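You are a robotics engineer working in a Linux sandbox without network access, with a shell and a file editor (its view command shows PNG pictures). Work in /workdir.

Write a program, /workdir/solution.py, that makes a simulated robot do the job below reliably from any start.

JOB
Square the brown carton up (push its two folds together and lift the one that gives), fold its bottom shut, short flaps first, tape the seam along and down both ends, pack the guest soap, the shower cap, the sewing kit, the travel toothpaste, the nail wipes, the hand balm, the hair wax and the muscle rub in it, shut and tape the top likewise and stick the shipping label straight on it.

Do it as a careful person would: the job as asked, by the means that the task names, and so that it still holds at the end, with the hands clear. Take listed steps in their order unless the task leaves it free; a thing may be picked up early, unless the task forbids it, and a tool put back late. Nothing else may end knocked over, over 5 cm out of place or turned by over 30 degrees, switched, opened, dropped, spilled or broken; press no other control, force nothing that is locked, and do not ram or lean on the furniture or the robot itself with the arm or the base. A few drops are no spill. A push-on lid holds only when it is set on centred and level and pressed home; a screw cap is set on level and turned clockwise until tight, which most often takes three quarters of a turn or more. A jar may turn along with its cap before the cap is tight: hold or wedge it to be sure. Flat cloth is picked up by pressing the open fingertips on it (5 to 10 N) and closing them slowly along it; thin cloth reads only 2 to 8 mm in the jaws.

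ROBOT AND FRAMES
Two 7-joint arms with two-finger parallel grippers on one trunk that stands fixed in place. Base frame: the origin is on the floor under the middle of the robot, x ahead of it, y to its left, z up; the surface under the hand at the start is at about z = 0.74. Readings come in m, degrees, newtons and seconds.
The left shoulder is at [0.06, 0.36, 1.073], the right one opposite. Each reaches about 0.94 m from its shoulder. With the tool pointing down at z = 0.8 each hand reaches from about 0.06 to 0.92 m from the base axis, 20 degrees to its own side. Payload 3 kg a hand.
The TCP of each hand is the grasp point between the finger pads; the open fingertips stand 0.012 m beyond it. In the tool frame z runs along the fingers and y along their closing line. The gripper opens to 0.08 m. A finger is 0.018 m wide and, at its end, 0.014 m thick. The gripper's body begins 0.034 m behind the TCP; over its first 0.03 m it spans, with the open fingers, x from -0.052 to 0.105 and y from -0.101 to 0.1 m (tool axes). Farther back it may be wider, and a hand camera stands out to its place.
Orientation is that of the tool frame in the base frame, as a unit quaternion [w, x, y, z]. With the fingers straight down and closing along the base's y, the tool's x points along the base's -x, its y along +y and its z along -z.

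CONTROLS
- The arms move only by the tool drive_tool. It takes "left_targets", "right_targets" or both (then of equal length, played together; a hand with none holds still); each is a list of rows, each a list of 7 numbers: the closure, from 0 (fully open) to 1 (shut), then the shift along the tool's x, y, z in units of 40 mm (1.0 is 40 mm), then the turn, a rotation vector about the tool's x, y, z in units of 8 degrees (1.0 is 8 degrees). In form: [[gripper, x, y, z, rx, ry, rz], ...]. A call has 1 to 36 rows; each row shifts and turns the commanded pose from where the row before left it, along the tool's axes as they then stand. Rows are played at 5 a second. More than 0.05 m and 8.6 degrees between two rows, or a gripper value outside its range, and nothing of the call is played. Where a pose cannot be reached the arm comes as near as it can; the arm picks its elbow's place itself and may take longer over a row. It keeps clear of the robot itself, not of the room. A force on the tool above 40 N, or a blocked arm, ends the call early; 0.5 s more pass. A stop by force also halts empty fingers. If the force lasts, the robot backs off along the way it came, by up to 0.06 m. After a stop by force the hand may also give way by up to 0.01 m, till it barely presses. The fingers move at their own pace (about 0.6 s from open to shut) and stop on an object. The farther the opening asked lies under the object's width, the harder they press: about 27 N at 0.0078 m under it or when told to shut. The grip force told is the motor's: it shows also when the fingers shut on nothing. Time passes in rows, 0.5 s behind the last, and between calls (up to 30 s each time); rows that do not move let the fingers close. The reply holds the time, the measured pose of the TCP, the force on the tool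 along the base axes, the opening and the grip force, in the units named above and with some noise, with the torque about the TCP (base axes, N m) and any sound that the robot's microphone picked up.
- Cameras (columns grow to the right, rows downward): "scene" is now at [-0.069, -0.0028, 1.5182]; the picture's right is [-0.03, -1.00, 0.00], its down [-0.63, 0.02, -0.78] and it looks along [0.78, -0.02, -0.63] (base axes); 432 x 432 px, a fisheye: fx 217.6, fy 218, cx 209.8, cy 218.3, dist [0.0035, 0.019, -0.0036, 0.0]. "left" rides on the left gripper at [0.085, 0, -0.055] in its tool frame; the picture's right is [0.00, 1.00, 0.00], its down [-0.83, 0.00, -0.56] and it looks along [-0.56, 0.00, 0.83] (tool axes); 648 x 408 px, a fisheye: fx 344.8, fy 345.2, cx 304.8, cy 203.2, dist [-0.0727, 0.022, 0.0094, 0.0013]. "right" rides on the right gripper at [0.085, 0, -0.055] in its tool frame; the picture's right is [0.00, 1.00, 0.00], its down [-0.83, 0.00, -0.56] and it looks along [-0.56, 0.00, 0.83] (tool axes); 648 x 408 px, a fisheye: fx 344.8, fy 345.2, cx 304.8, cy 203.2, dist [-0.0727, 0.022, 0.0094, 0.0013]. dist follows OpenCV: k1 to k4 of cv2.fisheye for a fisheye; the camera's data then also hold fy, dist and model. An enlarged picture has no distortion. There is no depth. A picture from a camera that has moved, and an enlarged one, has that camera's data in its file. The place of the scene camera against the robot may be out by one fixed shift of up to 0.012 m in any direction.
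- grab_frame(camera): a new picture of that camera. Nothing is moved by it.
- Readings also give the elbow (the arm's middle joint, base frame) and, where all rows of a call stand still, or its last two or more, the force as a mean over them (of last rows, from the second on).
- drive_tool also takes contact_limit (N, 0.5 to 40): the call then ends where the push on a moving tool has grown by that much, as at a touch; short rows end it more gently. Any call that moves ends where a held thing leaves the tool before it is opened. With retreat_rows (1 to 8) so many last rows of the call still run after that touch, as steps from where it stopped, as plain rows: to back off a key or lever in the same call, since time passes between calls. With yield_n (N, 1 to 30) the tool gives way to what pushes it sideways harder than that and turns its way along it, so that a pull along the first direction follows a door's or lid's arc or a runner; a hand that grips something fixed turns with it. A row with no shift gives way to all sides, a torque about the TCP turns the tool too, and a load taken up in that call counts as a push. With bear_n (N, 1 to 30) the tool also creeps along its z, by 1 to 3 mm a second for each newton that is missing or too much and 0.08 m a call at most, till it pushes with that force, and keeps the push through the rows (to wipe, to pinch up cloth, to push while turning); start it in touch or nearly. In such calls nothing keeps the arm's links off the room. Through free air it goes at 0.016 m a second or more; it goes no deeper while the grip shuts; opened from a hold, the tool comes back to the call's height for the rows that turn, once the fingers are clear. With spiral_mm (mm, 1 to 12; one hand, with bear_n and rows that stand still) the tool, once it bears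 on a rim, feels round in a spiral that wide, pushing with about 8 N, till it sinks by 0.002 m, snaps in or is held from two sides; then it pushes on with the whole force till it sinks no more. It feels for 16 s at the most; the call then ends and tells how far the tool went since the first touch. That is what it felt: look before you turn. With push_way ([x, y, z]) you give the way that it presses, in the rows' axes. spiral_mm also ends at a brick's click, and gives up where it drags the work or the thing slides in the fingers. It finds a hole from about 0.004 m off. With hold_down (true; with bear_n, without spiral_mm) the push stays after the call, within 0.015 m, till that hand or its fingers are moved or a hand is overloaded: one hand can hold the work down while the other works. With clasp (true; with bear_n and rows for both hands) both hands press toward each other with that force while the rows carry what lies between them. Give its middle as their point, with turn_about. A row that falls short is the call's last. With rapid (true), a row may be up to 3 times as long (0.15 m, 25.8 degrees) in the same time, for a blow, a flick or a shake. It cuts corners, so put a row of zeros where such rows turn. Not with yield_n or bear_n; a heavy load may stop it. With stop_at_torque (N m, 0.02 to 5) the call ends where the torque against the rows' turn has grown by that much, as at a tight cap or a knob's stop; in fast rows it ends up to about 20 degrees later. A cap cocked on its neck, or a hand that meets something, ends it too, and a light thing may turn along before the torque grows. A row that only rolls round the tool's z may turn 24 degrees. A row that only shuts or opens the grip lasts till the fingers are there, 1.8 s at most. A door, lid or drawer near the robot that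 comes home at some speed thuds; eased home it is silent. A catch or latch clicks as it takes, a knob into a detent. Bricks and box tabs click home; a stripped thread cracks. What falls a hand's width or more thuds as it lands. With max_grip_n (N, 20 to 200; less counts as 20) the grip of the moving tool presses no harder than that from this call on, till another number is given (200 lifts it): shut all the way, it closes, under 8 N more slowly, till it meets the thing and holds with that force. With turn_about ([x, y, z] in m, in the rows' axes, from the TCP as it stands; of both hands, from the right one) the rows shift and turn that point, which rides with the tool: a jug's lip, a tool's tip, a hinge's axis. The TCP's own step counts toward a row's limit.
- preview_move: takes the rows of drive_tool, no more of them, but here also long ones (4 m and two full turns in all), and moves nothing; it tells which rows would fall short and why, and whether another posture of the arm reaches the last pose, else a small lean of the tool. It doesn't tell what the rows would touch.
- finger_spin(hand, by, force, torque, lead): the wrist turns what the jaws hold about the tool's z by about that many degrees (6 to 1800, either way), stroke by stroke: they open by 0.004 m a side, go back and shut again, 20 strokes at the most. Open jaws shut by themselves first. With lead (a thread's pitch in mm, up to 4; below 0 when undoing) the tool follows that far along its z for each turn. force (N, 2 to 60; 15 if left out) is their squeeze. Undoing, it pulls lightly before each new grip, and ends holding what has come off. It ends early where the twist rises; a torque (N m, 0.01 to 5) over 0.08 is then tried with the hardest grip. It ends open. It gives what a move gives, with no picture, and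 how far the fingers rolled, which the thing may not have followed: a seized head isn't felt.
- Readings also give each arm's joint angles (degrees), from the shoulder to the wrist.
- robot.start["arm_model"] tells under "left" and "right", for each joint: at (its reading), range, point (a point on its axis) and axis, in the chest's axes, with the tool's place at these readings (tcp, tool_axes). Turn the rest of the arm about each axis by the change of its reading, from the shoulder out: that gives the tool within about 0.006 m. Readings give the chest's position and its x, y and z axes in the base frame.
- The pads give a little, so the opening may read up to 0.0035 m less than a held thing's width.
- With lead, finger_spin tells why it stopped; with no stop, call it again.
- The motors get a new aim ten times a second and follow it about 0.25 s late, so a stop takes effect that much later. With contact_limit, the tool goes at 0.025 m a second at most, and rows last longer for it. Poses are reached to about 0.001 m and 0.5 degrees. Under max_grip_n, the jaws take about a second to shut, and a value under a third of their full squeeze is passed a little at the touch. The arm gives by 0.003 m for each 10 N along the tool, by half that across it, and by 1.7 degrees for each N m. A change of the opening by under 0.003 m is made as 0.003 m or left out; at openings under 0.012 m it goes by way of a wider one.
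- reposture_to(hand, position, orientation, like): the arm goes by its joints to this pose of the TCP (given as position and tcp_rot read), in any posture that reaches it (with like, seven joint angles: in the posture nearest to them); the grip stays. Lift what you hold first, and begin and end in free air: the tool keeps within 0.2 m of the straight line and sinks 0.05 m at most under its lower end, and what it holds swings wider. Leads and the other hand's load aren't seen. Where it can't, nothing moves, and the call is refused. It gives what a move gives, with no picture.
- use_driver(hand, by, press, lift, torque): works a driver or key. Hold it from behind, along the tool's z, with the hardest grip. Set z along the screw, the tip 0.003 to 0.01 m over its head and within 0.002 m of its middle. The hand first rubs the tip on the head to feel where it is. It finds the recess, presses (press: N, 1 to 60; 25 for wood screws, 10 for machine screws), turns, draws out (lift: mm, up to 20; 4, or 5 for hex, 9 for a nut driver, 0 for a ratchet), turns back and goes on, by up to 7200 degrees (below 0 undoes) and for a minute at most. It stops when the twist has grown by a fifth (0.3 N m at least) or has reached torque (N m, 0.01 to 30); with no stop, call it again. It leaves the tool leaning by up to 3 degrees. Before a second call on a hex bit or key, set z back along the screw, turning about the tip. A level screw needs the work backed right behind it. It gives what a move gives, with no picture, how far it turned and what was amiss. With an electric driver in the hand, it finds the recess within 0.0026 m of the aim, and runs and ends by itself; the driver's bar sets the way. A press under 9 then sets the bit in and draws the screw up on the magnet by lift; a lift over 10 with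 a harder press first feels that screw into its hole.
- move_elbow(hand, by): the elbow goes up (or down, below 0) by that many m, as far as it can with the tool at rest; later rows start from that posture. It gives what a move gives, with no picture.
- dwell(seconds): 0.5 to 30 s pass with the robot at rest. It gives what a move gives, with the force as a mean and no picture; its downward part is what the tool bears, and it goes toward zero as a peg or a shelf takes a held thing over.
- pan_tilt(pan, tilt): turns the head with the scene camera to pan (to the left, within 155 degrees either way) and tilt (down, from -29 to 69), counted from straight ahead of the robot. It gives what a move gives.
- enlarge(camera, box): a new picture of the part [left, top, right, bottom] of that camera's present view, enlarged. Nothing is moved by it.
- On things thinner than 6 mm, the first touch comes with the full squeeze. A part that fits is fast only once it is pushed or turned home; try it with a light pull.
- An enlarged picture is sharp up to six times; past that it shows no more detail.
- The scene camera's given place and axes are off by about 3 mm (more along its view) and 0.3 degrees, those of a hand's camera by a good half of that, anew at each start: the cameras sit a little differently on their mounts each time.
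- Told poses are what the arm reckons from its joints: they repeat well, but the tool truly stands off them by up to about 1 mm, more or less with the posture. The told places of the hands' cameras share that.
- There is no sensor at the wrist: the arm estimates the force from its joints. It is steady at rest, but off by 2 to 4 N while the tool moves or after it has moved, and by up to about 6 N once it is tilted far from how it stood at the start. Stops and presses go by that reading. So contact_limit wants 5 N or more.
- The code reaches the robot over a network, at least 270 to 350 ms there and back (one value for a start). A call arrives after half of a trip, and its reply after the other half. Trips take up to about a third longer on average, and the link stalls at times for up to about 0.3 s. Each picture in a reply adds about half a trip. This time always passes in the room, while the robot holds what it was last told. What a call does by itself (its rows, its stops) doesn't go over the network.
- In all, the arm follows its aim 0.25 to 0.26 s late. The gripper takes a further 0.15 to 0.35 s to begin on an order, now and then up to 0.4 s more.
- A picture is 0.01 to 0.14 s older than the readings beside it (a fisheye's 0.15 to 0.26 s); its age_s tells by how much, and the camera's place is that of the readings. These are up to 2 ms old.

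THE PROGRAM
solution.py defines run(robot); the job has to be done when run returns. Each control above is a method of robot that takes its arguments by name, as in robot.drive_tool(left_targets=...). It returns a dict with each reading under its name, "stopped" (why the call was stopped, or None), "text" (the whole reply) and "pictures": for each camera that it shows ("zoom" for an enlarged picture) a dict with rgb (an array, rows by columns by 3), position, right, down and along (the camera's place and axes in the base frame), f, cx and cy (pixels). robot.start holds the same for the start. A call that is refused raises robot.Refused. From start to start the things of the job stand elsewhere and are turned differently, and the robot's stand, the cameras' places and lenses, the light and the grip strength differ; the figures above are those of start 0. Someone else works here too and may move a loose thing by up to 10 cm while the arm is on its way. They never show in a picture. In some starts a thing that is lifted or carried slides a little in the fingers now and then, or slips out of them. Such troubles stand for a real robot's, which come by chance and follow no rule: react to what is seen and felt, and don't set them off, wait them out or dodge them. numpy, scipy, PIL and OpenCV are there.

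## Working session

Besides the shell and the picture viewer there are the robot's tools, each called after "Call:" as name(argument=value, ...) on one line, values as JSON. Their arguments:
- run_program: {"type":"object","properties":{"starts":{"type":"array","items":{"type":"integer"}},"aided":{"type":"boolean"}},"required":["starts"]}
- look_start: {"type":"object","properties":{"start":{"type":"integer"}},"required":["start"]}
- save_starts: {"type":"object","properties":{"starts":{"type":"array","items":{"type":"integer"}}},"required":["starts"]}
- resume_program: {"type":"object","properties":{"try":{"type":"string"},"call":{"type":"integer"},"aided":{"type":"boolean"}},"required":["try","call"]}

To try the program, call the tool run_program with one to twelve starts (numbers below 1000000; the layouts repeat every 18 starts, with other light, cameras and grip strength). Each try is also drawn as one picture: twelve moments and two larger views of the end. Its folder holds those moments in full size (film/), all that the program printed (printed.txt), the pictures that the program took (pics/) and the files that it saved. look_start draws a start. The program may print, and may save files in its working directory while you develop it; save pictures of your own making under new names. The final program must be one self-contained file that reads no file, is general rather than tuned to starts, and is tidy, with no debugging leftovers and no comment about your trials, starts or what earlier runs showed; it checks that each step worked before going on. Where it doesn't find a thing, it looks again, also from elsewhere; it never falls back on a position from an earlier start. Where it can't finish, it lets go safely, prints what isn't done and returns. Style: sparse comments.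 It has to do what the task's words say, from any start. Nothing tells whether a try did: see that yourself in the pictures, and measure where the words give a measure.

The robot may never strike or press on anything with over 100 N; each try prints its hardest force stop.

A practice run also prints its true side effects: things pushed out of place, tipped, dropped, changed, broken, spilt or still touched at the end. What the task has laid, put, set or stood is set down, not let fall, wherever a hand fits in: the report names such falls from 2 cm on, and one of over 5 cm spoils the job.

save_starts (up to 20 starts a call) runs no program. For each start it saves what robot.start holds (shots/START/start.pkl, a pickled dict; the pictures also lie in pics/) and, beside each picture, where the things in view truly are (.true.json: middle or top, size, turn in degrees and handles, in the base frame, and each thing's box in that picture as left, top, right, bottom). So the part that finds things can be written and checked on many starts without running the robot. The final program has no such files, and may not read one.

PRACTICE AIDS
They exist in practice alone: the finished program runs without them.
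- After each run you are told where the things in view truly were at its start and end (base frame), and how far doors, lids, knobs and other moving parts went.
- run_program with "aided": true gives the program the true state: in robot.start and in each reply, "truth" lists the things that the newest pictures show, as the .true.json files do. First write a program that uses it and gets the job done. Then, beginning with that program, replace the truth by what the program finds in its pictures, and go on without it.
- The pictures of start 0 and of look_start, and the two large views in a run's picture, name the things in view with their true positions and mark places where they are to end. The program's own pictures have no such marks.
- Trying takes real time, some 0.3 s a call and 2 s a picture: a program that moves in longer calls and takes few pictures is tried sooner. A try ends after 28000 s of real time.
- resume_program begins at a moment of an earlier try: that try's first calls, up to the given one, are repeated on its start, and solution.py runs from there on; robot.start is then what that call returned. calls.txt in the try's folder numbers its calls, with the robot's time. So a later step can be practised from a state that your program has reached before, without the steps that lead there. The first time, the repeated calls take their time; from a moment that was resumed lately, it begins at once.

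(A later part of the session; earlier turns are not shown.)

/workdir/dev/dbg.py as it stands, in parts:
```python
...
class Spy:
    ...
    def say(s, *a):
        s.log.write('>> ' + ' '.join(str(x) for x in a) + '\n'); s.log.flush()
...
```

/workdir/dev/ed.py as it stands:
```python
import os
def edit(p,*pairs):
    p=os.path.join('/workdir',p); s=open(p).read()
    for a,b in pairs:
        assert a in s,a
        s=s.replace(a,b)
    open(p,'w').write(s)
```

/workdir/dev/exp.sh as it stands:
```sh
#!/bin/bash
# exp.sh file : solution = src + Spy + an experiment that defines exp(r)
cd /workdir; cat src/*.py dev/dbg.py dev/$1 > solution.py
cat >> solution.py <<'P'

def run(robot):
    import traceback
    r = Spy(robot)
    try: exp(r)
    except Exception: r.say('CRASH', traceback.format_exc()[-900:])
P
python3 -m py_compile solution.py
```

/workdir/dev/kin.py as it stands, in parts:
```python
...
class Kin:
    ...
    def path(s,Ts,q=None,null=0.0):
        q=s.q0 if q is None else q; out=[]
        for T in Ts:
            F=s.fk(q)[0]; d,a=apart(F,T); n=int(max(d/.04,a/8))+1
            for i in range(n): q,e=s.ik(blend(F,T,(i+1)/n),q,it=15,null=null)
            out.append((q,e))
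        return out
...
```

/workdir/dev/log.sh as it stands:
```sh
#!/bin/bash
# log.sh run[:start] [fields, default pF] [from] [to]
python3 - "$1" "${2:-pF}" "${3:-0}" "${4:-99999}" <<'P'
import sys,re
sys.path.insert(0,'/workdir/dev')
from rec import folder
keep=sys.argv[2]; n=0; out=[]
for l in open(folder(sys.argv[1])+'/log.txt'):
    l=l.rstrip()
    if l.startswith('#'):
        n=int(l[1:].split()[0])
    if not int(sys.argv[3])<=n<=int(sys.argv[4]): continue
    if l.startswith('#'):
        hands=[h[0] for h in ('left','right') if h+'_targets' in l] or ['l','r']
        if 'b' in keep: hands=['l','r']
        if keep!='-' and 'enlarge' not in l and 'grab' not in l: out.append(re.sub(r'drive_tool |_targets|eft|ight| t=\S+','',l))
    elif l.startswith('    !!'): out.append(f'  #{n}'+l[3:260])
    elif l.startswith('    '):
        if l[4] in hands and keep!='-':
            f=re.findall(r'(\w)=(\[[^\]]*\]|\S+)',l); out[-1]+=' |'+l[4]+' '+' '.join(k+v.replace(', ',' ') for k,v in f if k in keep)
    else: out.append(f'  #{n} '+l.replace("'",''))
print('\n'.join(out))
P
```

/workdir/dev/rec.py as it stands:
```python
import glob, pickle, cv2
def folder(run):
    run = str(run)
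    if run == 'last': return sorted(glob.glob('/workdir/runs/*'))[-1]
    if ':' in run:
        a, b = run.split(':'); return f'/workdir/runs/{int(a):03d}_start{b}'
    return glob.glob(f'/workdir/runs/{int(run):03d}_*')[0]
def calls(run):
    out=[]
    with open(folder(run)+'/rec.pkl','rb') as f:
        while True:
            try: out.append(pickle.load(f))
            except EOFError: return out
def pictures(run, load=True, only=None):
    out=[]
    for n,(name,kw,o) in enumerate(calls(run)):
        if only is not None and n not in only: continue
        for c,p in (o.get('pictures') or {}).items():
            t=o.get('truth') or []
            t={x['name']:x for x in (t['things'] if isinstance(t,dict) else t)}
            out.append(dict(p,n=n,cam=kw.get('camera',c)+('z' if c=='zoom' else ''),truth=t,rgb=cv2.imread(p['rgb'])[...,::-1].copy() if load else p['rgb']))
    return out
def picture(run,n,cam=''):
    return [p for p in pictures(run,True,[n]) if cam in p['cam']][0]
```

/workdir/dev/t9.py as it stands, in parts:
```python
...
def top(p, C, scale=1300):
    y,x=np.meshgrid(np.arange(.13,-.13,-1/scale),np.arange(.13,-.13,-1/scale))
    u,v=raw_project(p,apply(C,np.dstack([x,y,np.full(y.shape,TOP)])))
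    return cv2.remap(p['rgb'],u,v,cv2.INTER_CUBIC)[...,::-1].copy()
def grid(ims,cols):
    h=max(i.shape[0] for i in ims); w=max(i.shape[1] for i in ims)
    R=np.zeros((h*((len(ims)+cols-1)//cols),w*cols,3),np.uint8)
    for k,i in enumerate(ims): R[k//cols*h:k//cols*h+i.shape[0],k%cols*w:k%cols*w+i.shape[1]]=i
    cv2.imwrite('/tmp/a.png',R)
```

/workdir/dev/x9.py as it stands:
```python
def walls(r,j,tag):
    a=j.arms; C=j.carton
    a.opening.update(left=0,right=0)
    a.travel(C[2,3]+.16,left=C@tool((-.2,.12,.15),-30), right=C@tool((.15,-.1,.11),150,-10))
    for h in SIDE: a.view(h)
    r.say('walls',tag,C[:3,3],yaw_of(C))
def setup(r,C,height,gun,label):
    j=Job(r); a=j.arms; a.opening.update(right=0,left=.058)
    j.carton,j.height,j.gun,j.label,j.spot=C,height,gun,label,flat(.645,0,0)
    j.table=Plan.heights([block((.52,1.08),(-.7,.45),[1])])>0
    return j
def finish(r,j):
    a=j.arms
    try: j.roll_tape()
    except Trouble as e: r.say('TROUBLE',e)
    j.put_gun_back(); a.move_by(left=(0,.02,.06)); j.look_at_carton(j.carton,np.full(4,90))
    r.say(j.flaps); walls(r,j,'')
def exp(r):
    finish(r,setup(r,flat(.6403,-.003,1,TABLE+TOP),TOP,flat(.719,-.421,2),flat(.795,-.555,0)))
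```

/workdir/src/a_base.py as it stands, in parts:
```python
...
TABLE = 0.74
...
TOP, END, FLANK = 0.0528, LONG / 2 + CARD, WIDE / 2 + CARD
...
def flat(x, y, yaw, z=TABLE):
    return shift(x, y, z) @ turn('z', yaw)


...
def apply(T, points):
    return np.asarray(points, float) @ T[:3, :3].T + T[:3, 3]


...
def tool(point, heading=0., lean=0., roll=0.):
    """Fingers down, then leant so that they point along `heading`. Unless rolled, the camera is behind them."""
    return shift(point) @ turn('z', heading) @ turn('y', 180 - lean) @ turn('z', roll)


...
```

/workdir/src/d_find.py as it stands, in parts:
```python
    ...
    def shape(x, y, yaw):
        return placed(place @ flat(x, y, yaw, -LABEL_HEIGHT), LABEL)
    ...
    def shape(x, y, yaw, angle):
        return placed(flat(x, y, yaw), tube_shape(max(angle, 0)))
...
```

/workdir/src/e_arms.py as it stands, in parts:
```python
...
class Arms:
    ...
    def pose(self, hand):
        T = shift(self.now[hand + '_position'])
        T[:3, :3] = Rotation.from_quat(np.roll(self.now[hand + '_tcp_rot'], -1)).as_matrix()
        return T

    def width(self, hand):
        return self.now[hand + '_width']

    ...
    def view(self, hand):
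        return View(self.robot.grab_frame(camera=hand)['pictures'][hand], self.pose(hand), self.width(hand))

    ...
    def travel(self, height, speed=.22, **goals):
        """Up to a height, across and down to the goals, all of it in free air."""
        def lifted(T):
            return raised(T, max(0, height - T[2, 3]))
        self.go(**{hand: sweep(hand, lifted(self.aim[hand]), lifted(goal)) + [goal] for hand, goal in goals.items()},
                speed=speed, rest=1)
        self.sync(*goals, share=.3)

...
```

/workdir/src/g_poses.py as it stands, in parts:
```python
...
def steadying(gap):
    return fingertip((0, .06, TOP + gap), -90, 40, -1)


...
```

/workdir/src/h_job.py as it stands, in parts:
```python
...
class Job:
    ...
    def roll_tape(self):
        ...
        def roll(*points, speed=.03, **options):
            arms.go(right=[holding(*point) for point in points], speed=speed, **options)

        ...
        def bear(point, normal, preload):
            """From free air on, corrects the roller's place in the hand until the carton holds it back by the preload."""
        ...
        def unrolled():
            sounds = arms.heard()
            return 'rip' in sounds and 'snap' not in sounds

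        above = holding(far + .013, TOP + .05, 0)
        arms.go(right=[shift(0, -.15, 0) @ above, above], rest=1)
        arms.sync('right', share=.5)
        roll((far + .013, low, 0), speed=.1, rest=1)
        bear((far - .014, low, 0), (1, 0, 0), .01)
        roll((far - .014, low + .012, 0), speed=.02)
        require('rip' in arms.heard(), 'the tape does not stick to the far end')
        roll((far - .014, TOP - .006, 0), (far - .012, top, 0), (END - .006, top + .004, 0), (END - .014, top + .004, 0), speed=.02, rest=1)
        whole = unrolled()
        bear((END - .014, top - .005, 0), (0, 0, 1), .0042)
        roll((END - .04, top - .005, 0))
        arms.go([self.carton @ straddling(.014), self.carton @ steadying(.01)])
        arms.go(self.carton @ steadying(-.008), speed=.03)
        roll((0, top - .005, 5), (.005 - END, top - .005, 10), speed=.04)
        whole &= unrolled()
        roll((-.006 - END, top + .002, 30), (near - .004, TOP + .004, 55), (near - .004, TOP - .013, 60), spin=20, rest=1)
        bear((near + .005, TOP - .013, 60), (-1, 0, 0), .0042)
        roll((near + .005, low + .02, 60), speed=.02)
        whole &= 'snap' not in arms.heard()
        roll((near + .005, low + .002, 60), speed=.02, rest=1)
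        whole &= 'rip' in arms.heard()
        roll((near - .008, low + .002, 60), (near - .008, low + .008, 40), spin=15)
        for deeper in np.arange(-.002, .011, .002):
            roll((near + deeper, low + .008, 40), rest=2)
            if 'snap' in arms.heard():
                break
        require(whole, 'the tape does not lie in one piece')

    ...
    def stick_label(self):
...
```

View /tmp/a.png

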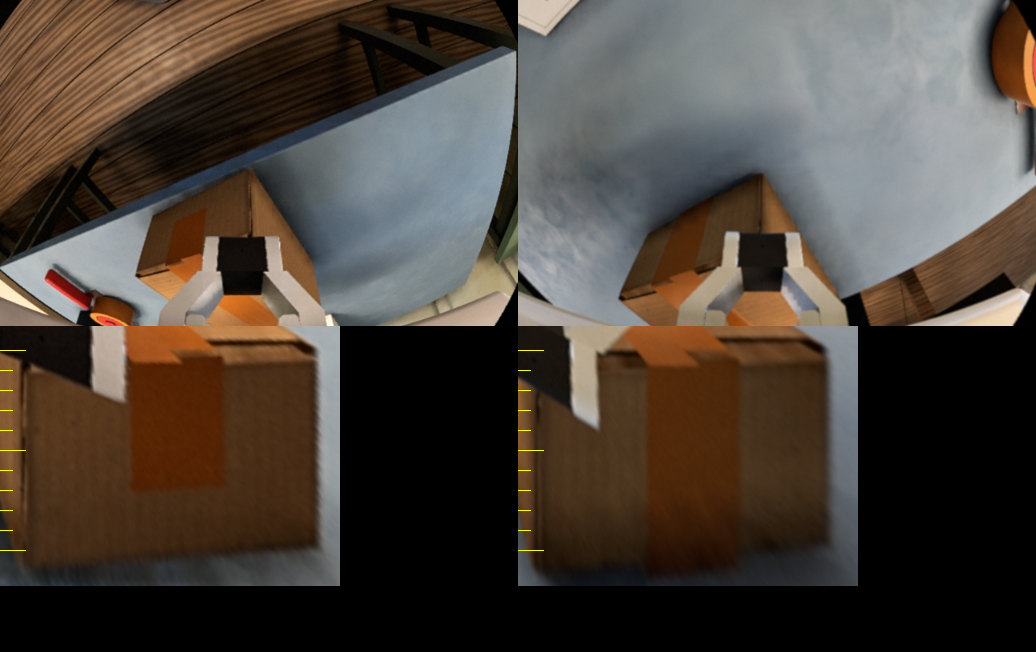

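```bash
cd /workdir; python3 - <<'P'
import sys; sys.path.insert(0,'dev')
from ed import edit
edit('src/h_job.py', ("steadying(-.008)","steadying(-.0065)"),
("""        bear((near + .005, TOP - .013, 60), (-1, 0, 0), .0042)
        roll((near + .005, low + .02, 60), speed=.02)""","""        bear((near + .007, TOP - .013, 60), (-1, 0, 0), .0062)
        roll((near + .007, low + .022, 60), speed=.02)"""),
("roll((near + .005, low + .002, 60), speed=.02, rest=1)","roll((near + .007, low + .004, 60), speed=.02, rest=1)"),
("roll((near - .008, low + .002, 60), (near - .008, low + .008, 40), spin=15)","roll((near - .008, low + .004, 60), (near - .008, low + .008, 40), spin=15)"),
("np.arange(-.002, .011, .002)","np.arange(0, .013, .002)"),
("bear((far - .014, low, 0), (1, 0, 0), .01)","bear((far - .015, low, 0), (1, 0, 0), .01)"),
("roll((far - .014, low + .012, 0), speed=.02)","roll((far - .015, low + .012, 0), speed=.02)"),
("roll((far - .014, TOP - .006, 0), (far - .012","roll((far - .015, TOP - .006, 0), (far - .012"))
edit('dev/x9.py', ("    finish(r,setup(r,flat(.6403,-.003,1,TABLE+TOP),TOP,flat(.719,-.421,2),flat(.795,-.555,0)))",
"""    j=setup(r,flat(.6403,-.003,1,TABLE+TOP),TOP,flat(.719,-.421,2),flat(.795,-.555,0))
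    finish(r,j)
    go=j.arms.go
    def spy(*a,**k):
        go(*a,**k)
        p=j.arms.pose('right')[:3,3]
        if p[2]<.96 and (p[1]>-.2 or j.arms.width('right')<.06 and p[2]<.85):
            r.enlarge(camera='scene',box=[140,170,300,330] if p[1]>-.2 else [270,140,400,270])
    j.arms.go=spy
    j.stick_label()"""),("r.say(j.flaps); walls(r,j,'')","r.say(j.flaps)"))
P
dev/exp.sh x9.py
```

```text
(no output)
```

Call:
resume_program(try="062_start36", call=366, aided=true)

```text
start 36: the program ran to its end; ended at 1036 s after 75 calls; force stops 0; side effects: guest soap was let fall 4 cm into its place; shower cap was let fall 4 cm into its place; sewing kit was let fall 3 cm into its place; hair wax was let fall 4 cm into its place; picture: runs/065_start36/film.png
truly, at the start (base frame, m): brown carton middle [0.705, -0.065, 0.742], turned -90.0 degrees; guest soap middle [0.743, 0.089, 0.753], turned -78.0 degrees; brown carton inside top [0.66, -0.065, 0.818], turned -90.0 degrees; shower cap middle [0.892, 0.056, 0.752], turned -82.0 degrees; sewing kit middle [0.665, 0.206, 0.751], turned -174.0 degrees; travel toothpaste middle [0.646, 0.279, 0.753], turned -151.0 degrees; nail wipes middle [0.892, 0.207, 0.755], turned -92.0 degrees; hand balm middle [0.542, 0.24, 0.758], turned 175.0 degrees; hair wax middle [0.739, 0.333, 0.758], turned 73.0 degrees; muscle rub middle [0.878, -0.027, 0.758], turned 172.0 degrees; shipping label middle [0.795, -0.555, 0.815], turned -90.0 degrees; brown carton back bottom flap middle [0.616, -0.215, 0.751], turned to 0.0 degrees (shut 90.0, open 0.0); brown carton back wall middle [0.705, -0.215, 0.751], turned to 178.0 degrees (shut 90.0, open 0.0); brown carton front bottom flap middle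 [0.616, -0.065, 0.742], turned to 0.0 degrees (shut 90.0, open 0.0); red tape gun middle [0.719, -0.421, 0.769], turned 2.0 degrees; brown carton left bottom flap middle [0.62, -0.03, 0.748], turned to 0.0 degrees (shut 90.0, open 0.0)
truly, at the end (base frame, m): brown carton middle [0.627, 0.072, 0.792], turned 4.0 degrees; shipping label middle [0.639, -0.04, 0.846], turned -86.0 degrees; brown carton back top flap middle [0.64, -0.043, 0.843], turned to 90.2 degrees (shut 90.0, open 0.0); brown carton front top flap middle [0.629, 0.034, 0.843], turned to 90.2 degrees (shut 90.0, open 0.0); brown carton left top flap middle [0.561, -0.008, 0.839], turned to 89.9 degrees (shut 90.0, open 0.0); brown carton back wall middle [0.642, -0.081, 0.792], turned to 92.5 degrees (shut 90.0, open 0.0); brown carton left wall middle [0.523, -0.012, 0.792], turned to 87.5 degrees (shut 90.0, open 0.0); brown carton front bottom flap middle [0.629, 0.034, 0.742], turned to 90.0 degrees (shut 90.0, open 0.0); red tape gun middle [0.719, -0.422, 0.769], turned 2.0 degrees
truly, parts that move: brown carton back bottom flap turns from 90 (shut) to 0 (open) degrees: 0 at the start, 0 to 0 on the way, 0 at the end; brown carton back wall turns from 90 (shut) to 0 (open) degrees: 178 at the start, 92.4 to 178 on the way, 92.5 at the end; brown carton front bottom flap turns from 90 (shut) to 0 (open) degrees: 0 at the start, 0 to 90 on the way, 90 at the end; brown carton left bottom flap turns from 90 (shut) to 0 (open) degrees: 0 at the start, 0 to 0 on the way, 0 at the end; brown carton left top flap turns from 90 (shut) to 0 (open) degrees: 90 at the start, 89.9 to 90 on the way, 89.9 at the end; brown carton left wall turns from 90 (shut) to 0 (open) degrees: 87.5 at the start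, 87.5 to 87.6 on the way, 87.5 at the end; brown carton front top flap turns from 90 (shut) to 0 (open) degrees: 90.3 at the start, 90.2 to 90.3 on the way, 90.2 at the end; brown carton back top flap turns from 90 (shut) to 0 (open) degrees: 90.3 at the start, 90.1 to 90.3 on the way, 90.2 at the end
```

```bash
cd /workdir; dev/log.sh 065 pFM 13 99 | cut -c1-130; python3 dev/show.py 065 5 280 scene
```

```text
#13 r=36 |r p[0.3684 -0.0107 0.9536] F[1.4 0.7 -2.1] M[-0.02 0.54 0.23]
#14 r=4 |r p[0.3762 -0.0114 0.9531] F[-6.8 0.0 -2.6] M[0.01 1.41 0.25]
  #14 !! heard: rip
#15 r=2 |r p[0.3753 -0.0112 0.9532] F[-4.0 -0.4 -3.5] M[-0.09 1.26 0.31]
#16 r=4 |r p[0.3754 -0.0112 0.9402] F[-3.8 -1.4 -1.6] M[-0.12 1.2 0.27]
  #16 !! heard: rip
#17 r=6 |r p[0.3755 -0.0107 0.9222] F[-3.0 0.7 -1.3] M[-0.24 1.2 0.4]
  #17 !! heard: rip
#18 r=15 |r p[0.4125 -0.0102 0.9697] F[1.4 -0.2 -3.0] M[0.01 0.45 0.2]
#19 r=4 |r p[0.4203 -0.0098 0.9695] F[2.7 0.9 -2.6] M[-0.01 0.5 0.36]
#20 r=3 |r p[0.4217 -0.0096 0.9693] F[0.2 -0.1 -1.7] M[-0.07 0.79 0.39]
  #20 !! heard: snap
#21 r=2 |r p[0.3927 -0.0092 0.9746] F[3.0 -2.5 -4.1] M[0.09 0.48 0.36]
#22 r=19 |r p[0.6577 -0.4398 0.9698] F[0.5 0.1 -3.3] M[-0.19 0.53 -0.03]
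#23 r=5 |r p[0.6767 -0.4416 0.802] F[0.2 0.4 -4.5] M[-0.26 0.28 -0.09]
#24 r=7 |r p[0.6768 -0.4406 0.7719] F[0.5 -0.2 -4.7] M[-0.01 0.44 0.04]
#25 r=4 |r p[0.6774 -0.4406 0.7712] F[0.4 -0.4 -0.2] M[-0.06 0.21 0.0]
#26 r=8 |r p[0.6768 -0.4404 0.922] F[1.5 -0.3 0.0] M[0.05 0.4 0.08]
#27 l=3 |l p[0.6395 0.077 0.906] F[-0.8 -0.5 -2.6] M[-0.4 -0.1 -0.07]
#28 l=19 r=19 |l p[0.5158 0.2199 1.0424] F[1.0 1.2 -1.2] M[0.01 0.02 0.02] |r p[0.5172 -0.2196 1.0524] F[2.9 0.1 1.1] M[-0.01 0.34
#29 reposture_to hand=l position=[0.51524, 0.21997, 1.04772] like=[21.0, -15, 0, 133.5, 0, 60.1, 35.9] orientation=[4.286269221578
  #31 >> [90. 90. 90. 87.]
#32 l=14 r=14 |l p[0.5498 0.3496 1.0001] F[-0.1 0.6 -0.8] M[-0.07 -0.14 0.01] |r p[0.7466 -0.5546 0.9568] F[0.9 -0.6 -0.4] M[0.02 
#34 r=14 |r p[0.6005 -0.4003 1.0216] F[0.9 -0.1 -1.2] M[-0.01 0.14 0.03]
#35 r=13 |r p[0.7046 -0.5544 0.9261] F[1.1 -0.8 2.4] M[-0.12 0.44 0.01]
#36 r=5 |r p[0.7119 -0.5544 0.8499] F[1.5 -0.7 0.0] M[-0.12 0.28 0.15]
#38 r=6 |r p[0.7454 -0.5549 0.8271] F[0.9 0.3 0.6] M[-0.29 0.38 0.08]
#40 r=4 |r p[0.7475 -0.5546 0.8334] F[3.2 0.6 9.5] M[-0.16 -0.23 -0.06]
#42 r=14 |r p[0.7154 -0.5551 0.9475] F[1.4 1.4 -0.6] M[-0.1 0.28 -0.06]
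#43 r=14 |r p[0.6 -0.4005 1.0209] F[1.4 1.1 1.2] M[0.02 0.19 -0.15]
#44 r=30 |r p[0.6004 -0.3008 1.0212] F[0.3 0.9 1.5] M[-0.15 0.2 -0.1]
#45 r=18 |r p[0.6293 -0.0332 0.9858] F[0.2 -0.9 0.3] M[0.01 0.29 0.08]
#46 l=18 |l p[0.7122 0.0989 0.9104] F[1.7 -0.7 -1.8] M[-0.25 -0.15 -0.19]
#47 r=18 |r p[0.6032 -0.034 0.8734] F[1.5 -2.0 9.9] M[-0.14 -0.06 0.12]
#49 l=6 |l p[0.713 -0.0018 0.8727] F[0.4 1.0 -2.1] M[-0.42 0.01 -0.08]
#51 l=4 |l p[0.7125 -0.0019 0.8596] F[-0.4 0.6 5.9] M[-0.15 0.24 0.01]
#53 r=4 |r p[0.6033 -0.034 0.8735] F[0.9 -0.5 0.3] M[-0.06 0.26 0.06]
#55 r=13 |r p[0.5605 -0.0356 0.8719] F[2.7 0.9 -0.5] M[-0.07 0.42 -0.01]
#57 r=23 |r p[0.6002 -0.2994 1.0204] F[2.4 0.2 0.2] M[-0.09 0.48 -0.06]
#58 l=1 |l p[0.7126 -0.0021 0.87] F[0.1 -0.5 -2.0] M[-0.2 -0.05 0.1]
#59 l=7 |l p[0.6623 -0.0236 0.8685] F[0.5 -1.3 -1.9] M[-0.12 0.04 0.06]
#60 l=4 |l p[0.6621 -0.023 0.8597] F[-1.7 1.4 6.9] M[-0.05 -0.17 0.11]
#61 l=2 |l p[0.6626 -0.0242 0.8686] F[-0.3 -1.4 -1.8] M[-0.31 -0.17 -0.17]
#62 l=3 |l p[0.6479 -0.0245 0.8683] F[1.4 -1.9 -1.6] M[-0.02 -0.09 -0.27]
#63 l=4 |l p[0.6483 -0.0242 0.8596] F[-0.6 0.1 4.3] M[-0.18 -0.04 -0.15]
#64 l=2 |l p[0.648 -0.0249 0.8681] F[1.5 0.1 -2.7] M[-0.33 0.12 -0.4]
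#65 l=3 |l p[0.6342 -0.0249 0.8686] F[3.1 -0.3 -3.3] M[-0.27 0.12 -0.23]
#66 l=4 |l p[0.6342 -0.0249 0.8596] F[0.7 -1.1 3.8] M[-0.34 0.02 0.04]
#67 l=2 |l p[0.6343 -0.0252 0.8688] F[1.7 -1.4 -4.2] M[-0.24 -0.07 -0.33]
#68 l=3 |l p[0.6202 -0.0259 0.869] F[2.1 -1.7 -2.0] M[0.04 0.03 -0.24]
#69 l=4 |l p[0.6205 -0.026 0.8598] F[-1.3 -1.4 6.3] M[0.17 -0.09 0.2]
#70 l=2 |l p[0.6202 -0.0259 0.8685] F[-0.5 -1.4 -2.7] M[-0.18 -0.16 -0.24]
#71 l=5 |l p[0.6197 0.0737 0.9685] F[1.0 -0.4 -2.3] M[-0.32 -0.24 -0.17]
#72 l=22 r=22 |l p[0.5152 0.2203 1.0511] F[0.5 -1.0 -0.6] M[0.19 0.09 -0.08] |r p[0.515 -0.2197 1.0518] F[0.2 -0.5 -0.2] M[0.01 0.
#73 reposture_to hand=r position=[0.515, -0.21991, 1.05054] like=[18.0, -15, 0, 133.7, 0, 57.4, 21.0] orientation=[-0.000299999373
8
```

View /tmp/a.png

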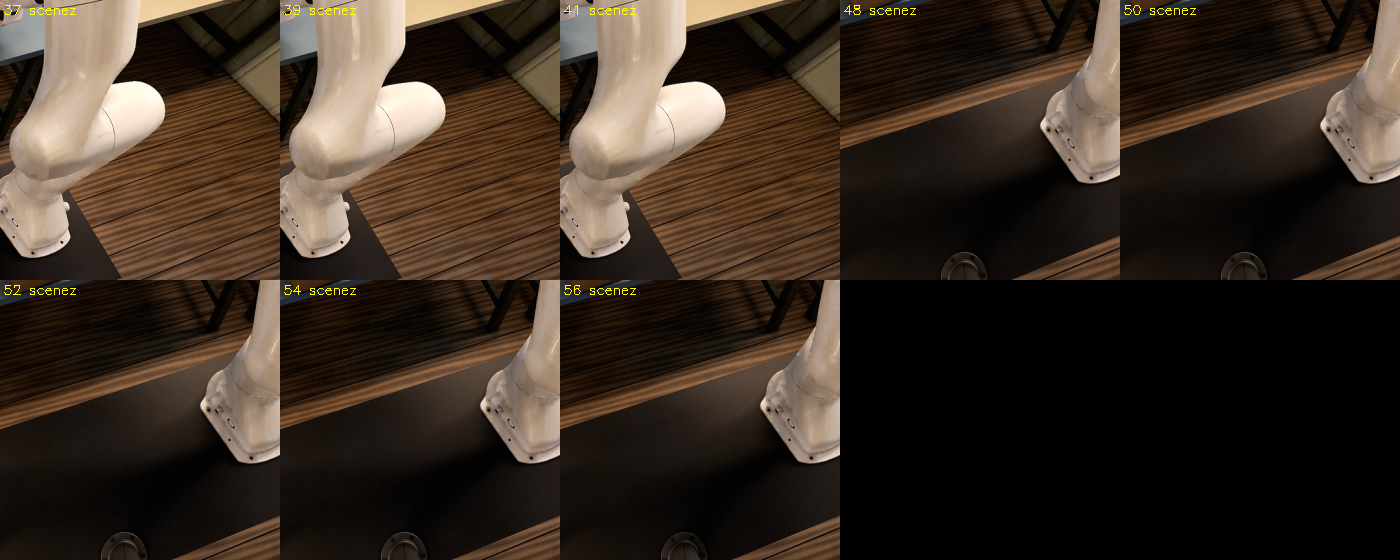

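```bash
cd /workdir; python3 - <<'P'
exec(open('/workdir/dev/t9.py').read())
P=[p for p in pictures('065') if p['n']>0][-2:]
C=flat(.6345,-.0045,4,TABLE+TOP)
ims=[cv2.resize(p['rgb'][...,::-1],None,fx=.9,fy=.9) for p in P]+[top(P[0],C),top(P[1],C)]
grid(ims,2)
P
tail -3 runs/065_start36/log.txt | cut -c1-200; cat runs/065_start36/printed.txt
```

```text
    r p=[0.5147, -0.22, 1.05] z=[-0.0, -0.0, -1.0] F=[-0.3, 1.4, -0.5] M=[-0.09, -0.03, -0.05] w=0.0 g=19.7 q=[20.8, -10.8, -3.6, 134.0, -0.8, 57.0, 17.5]
#74 t=1035.1 grab_frame camera=left
#75 t=1035.1 grab_frame camera=right
```

View /tmp/a.png

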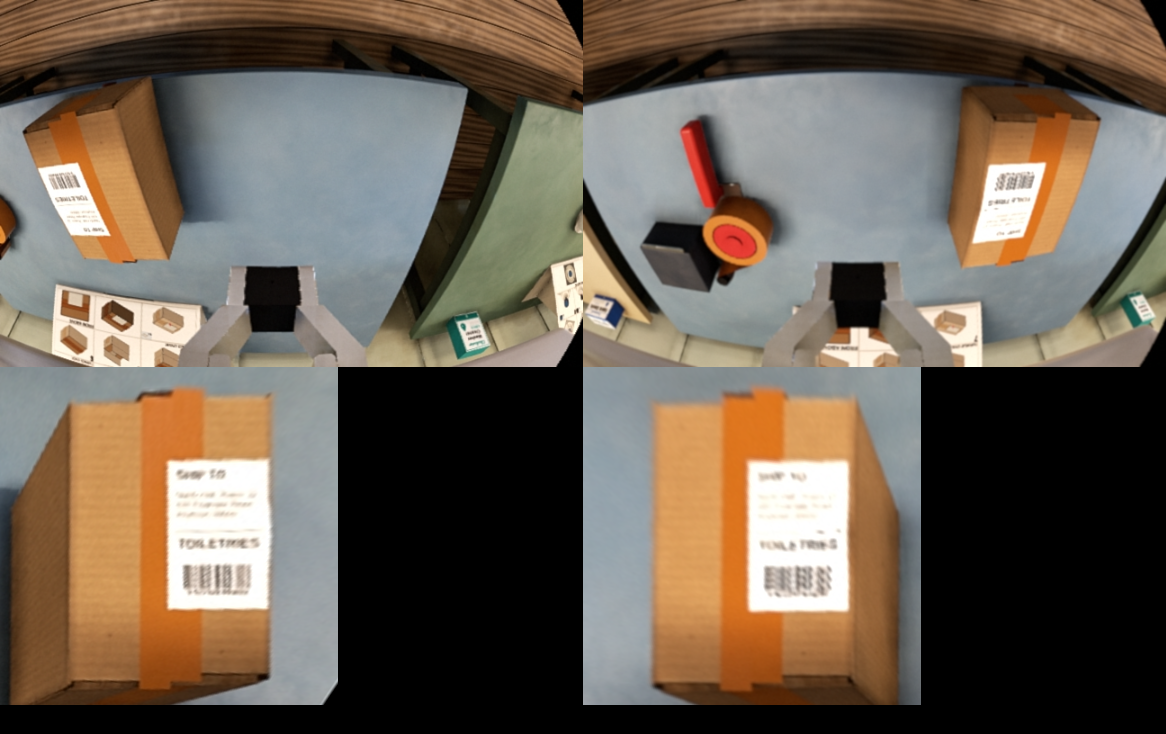

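View /workdir/runs/065_start36/film.png

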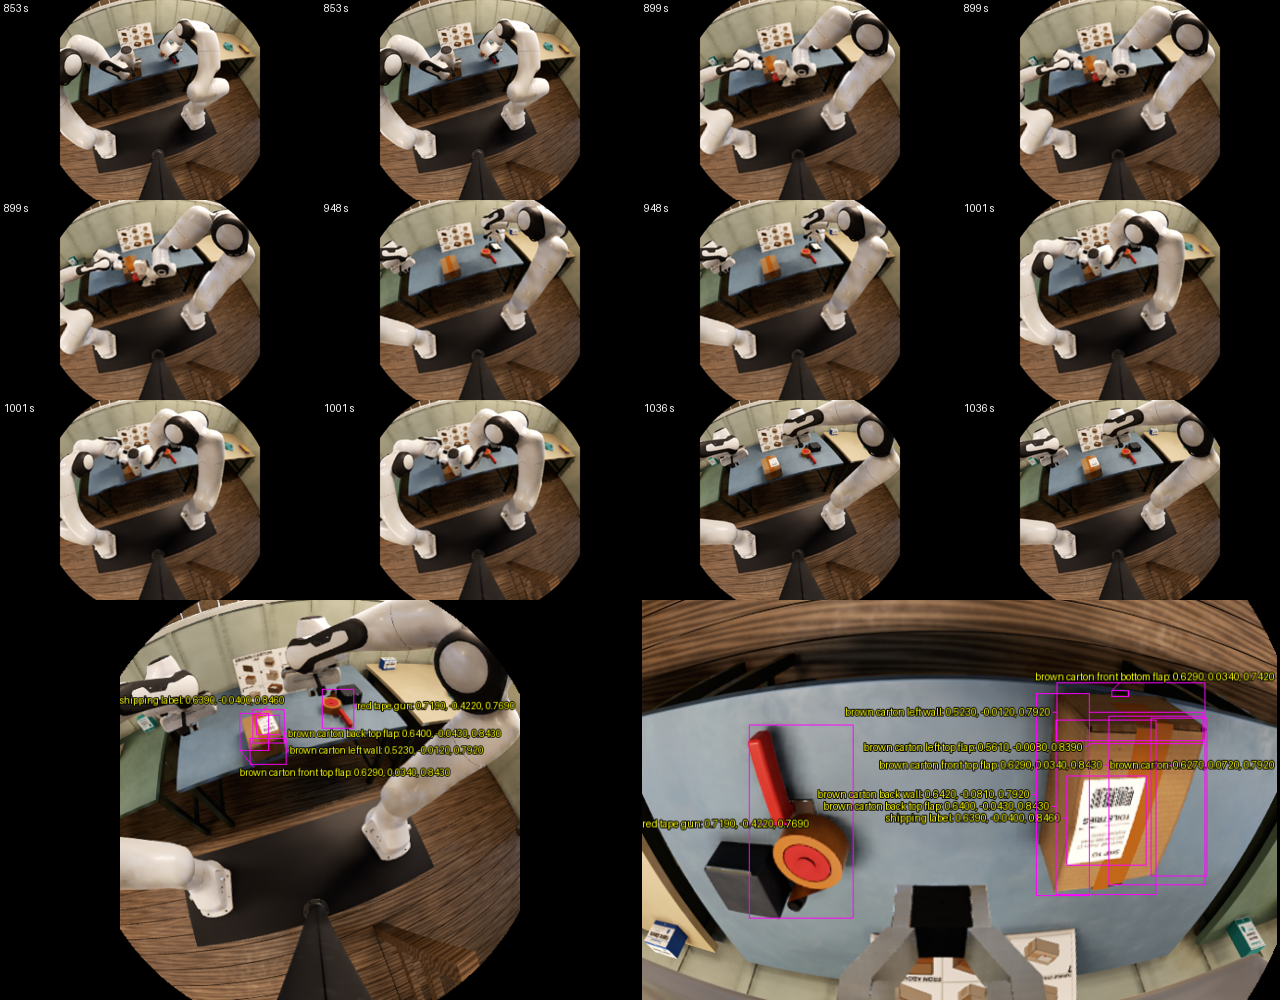

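```bash
cd /workdir; python3 - <<'P'
import sys; sys.path.insert(0,'dev')
from ed import edit
s=open('dev/x9.py').read()
s=s[:s.index("    go=j.arms.go")]+'''    go=j.arms.go; a=j.arms
    def zoom(cam,point,half):
        p=r._r.grab_frame(camera=cam)['pictures'][cam]
        d=np.array([p['right'],p['down'],p['along']])@(point-p['position']); rr=np.hypot(*d[:2]); t=np.arctan2(rr,d[2])
        u,v=p['cx']+p['f']*t*d[0]/rr,p['cy']+p['f']*t*d[1]/rr
        return [int(u-half),int(v-half),int(u+half),int(v+half)]
    box=zoom('scene',apply(j.carton,(0,-.03,TOP)),36)
    def spy(*a,**k):
        go(*a,**k)
        p=j.arms.pose('right')[:3,3]
        if p[2]<.96 and p[1]>-.2: r.enlarge(camera='scene',box=box)
    j.arms.go=spy
    j.stick_label(); j.arms.go=go
    C=j.carton
    a.opening['right']=.08
    a.travel(1,right=C@tool((0,-.16,TOP+.045),90,35)); a.view('right')
    a.travel(1.05,right=tool((.8,-.2,1.02),0,55)); a.view('right')
    r.enlarge(camera='right',box=zoom('right',np.array([1.09,-.15,.84]),130))
'''
open('dev/x9.py','w').write(s)
P
dev/exp.sh x9.py
```

```text
(no output)
```

Call:
resume_program(try="062_start36", call=366, aided=true)

```text
start 36: the program ran to its end; ended at 1048 s after 79 calls; force stops 0; side effects: guest soap was let fall 4 cm into its place; shower cap was let fall 4 cm into its place; sewing kit was let fall 3 cm into its place; hair wax was let fall 4 cm into its place; picture: runs/066_start36/film.png
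truly, at the start (base frame, m): brown carton middle [0.705, -0.065, 0.742], turned -90.0 degrees; guest soap middle [0.743, 0.089, 0.753], turned -78.0 degrees; brown carton inside top [0.66, -0.065, 0.818], turned -90.0 degrees; shower cap middle [0.892, 0.056, 0.752], turned -82.0 degrees; sewing kit middle [0.665, 0.206, 0.751], turned -174.0 degrees; travel toothpaste middle [0.646, 0.279, 0.753], turned -151.0 degrees; nail wipes middle [0.892, 0.207, 0.755], turned -92.0 degrees; hand balm middle [0.542, 0.24, 0.758], turned 175.0 degrees; hair wax middle [0.739, 0.333, 0.758], turned 73.0 degrees; muscle rub middle [0.878, -0.027, 0.758], turned 172.0 degrees; shipping label middle [0.795, -0.555, 0.815], turned -90.0 degrees; brown carton back bottom flap middle [0.616, -0.215, 0.751], turned to 0.0 degrees (shut 90.0, open 0.0); brown carton back wall middle [0.705, -0.215, 0.751], turned to 178.0 degrees (shut 90.0, open 0.0); brown carton front bottom flap middle [0.616, -0.065, 0.742], turned to 0.0 degrees (shut 90.0, open 0.0); red tape gun middle [0.719, -0.421, 0.769], turned 2.0 degrees; brown carton left bottom flap middle [0.62, -0.03, 0.748], turned to 0.0 degrees (shut 90.0, open 0.0)
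truly, at the end (base frame, m): brown carton middle [0.627, 0.072, 0.792], turned 3.0 degrees; shipping label middle [0.64, -0.041, 0.845], turned -86.0 degrees; brown carton back top flap middle [0.64, -0.043, 0.843], turned to 90.2 degrees (shut 90.0, open 0.0); brown carton back wall middle [0.642, -0.081, 0.792], turned to 92.5 degrees (shut 90.0, open 0.0); brown carton front top flap middle [0.629, 0.033, 0.843], turned to 90.2 degrees (shut 90.0, open 0.0); brown carton right wall middle [0.746, 0.001, 0.792], turned to 87.5 degrees (shut 90.0, open 0.0); brown carton left top flap middle [0.561, -0.008, 0.839], turned to 89.9 degrees (shut 90.0, open 0.0); red tape gun middle [0.72, -0.422, 0.769], turned 2.0 degrees; brown carton left wall middle [0.523, -0.011, 0.792], turned to 87.5 degrees (shut 90.0, open 0.0); leaflet middle [1.099, -0.15, 0.873], turned -90.0 degrees; brown carton front bottom flap middle [0.629, 0.033, 0.742], turned to 90.0 degrees (shut 90.0, open 0.0); label feeder middle [0.821, -0.555, 0.777], turned -90.0 degrees
truly, parts that move: brown carton back bottom flap turns from 90 (shut) to 0 (open) degrees: 0 at the start, 0 to 90 on the way, 90 at the end; brown carton back wall turns from 90 (shut) to 0 (open) degrees: 178 at the start, 92.4 to 178 on the way, 92.5 at the end; brown carton front bottom flap turns from 90 (shut) to 0 (open) degrees: 0 at the start, 0 to 90 on the way, 90 at the end; brown carton left bottom flap turns from 90 (shut) to 0 (open) degrees: 0 at the start, 0 to 89.7 on the way, 89.7 at the end; brown carton left top flap turns from 90 (shut) to 0 (open) degrees: 90 at the start, 89.9 to 90 on the way, 89.9 at the end; brown carton left wall turns from 90 (shut) to 0 (open) degrees: 87.5 at the start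, 87.5 to 87.6 on the way, 87.5 at the end; brown carton front top flap turns from 90 (shut) to 0 (open) degrees: 90.3 at the start, 90.2 to 90.3 on the way, 90.2 at the end; brown carton back top flap turns from 90 (shut) to 0 (open) degrees: 90.3 at the start, 90.1 to 90.3 on the way, 90.2 at the end
```

```bash
cd /workdir; python3 - <<'P'
exec(open('/workdir/dev/t9.py').read())
P=[p for p in pictures('066') if p['n']>0]
Z=[cv2.resize(p['rgb'][...,::-1],(300,300)) for p in P if p['cam']=='scenez']
top_=cv2.hconcat(Z[:5])
a=P[-3]['rgb'][...,::-1]; b=P[-1]['rgb'][...,::-1]
a=cv2.resize(a,(900,566),interpolation=cv2.INTER_CUBIC); b=cv2.resize(b,(600,566))
cv2.imwrite('/tmp/a.png',cv2.vconcat([top_,cv2.hconcat([a,b])]))
P
```

```text
(no output)
```

View /tmp/a.png

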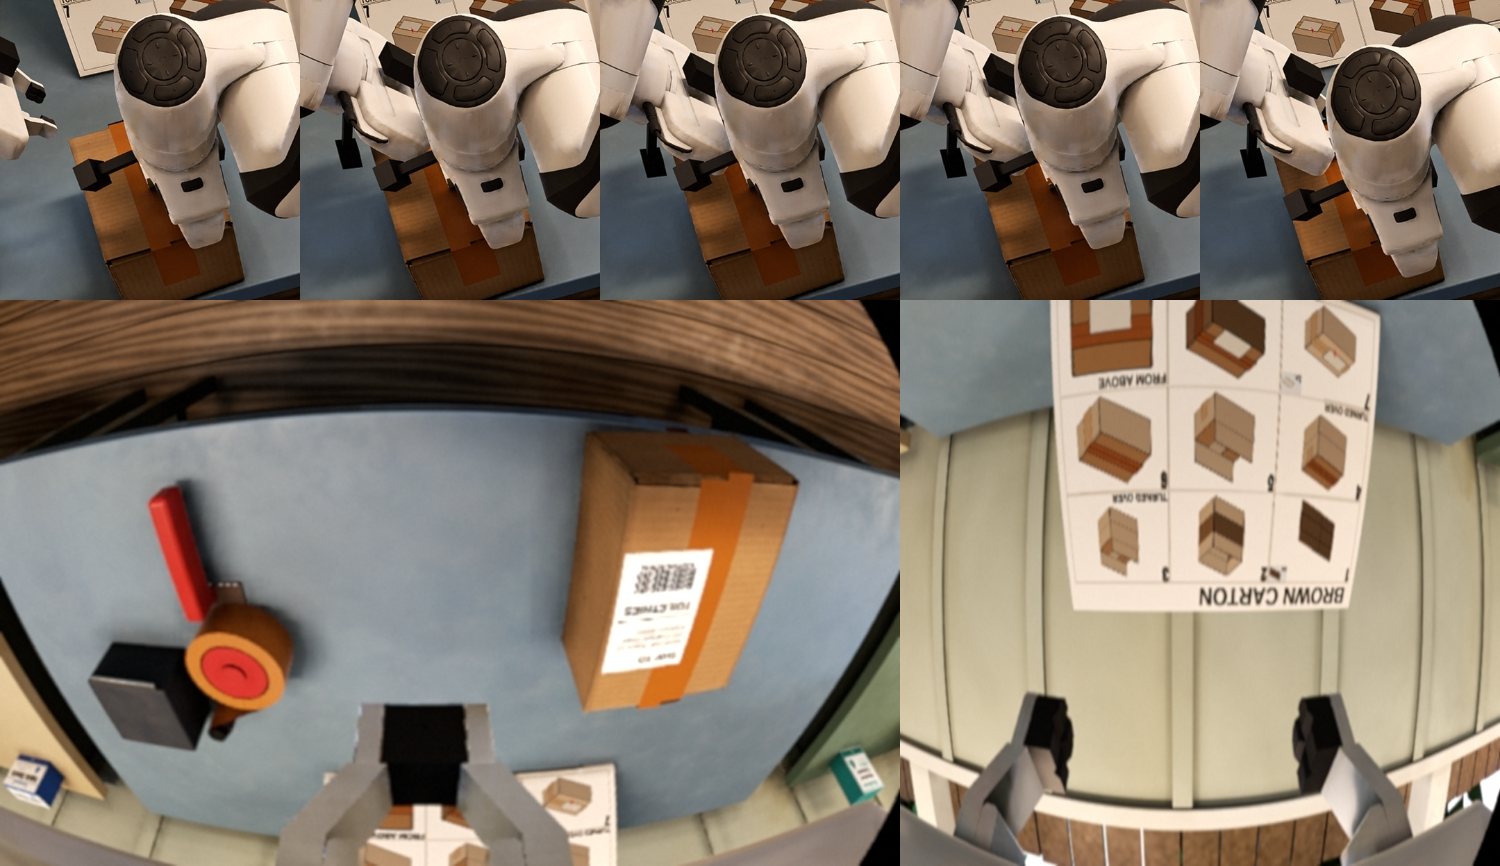

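```bash
cd /workdir; python3 - <<'P'
exec(open('/workdir/dev/t9.py').read())
P=[p for p in pictures('066') if p['n']>0]
print([(p['n'],p['cam']) for p in P][-6:])
a=P[-2]['rgb'][::-1,::-1,::-1]
Q=picture('039',235)
b=Q['rgb'][...,::-1]; print(b.shape)
b=b[:b.shape[0]//3,b.shape[1]//5:]
b=cv2.resize(b,(1100,int(1100*b.shape[0]/b.shape[1])),interpolation=cv2.INTER_CUBIC)
a=cv2.resize(a,(1100,693),interpolation=cv2.INTER_CUBIC)
cv2.imwrite('/tmp/a.png',cv2.vconcat([a,b]))
P
tail -5 runs/066_start36/log.txt | cut -c1-250
```

```text
[(51, 'scenez'), (53, 'scenez'), (71, 'left'), (72, 'right'), (74, 'right'), (76, 'right')]
(432, 432, 3)
           ~~~~~~~~~~~~^^
Refused: -44 is not a number from 0 to 408
```

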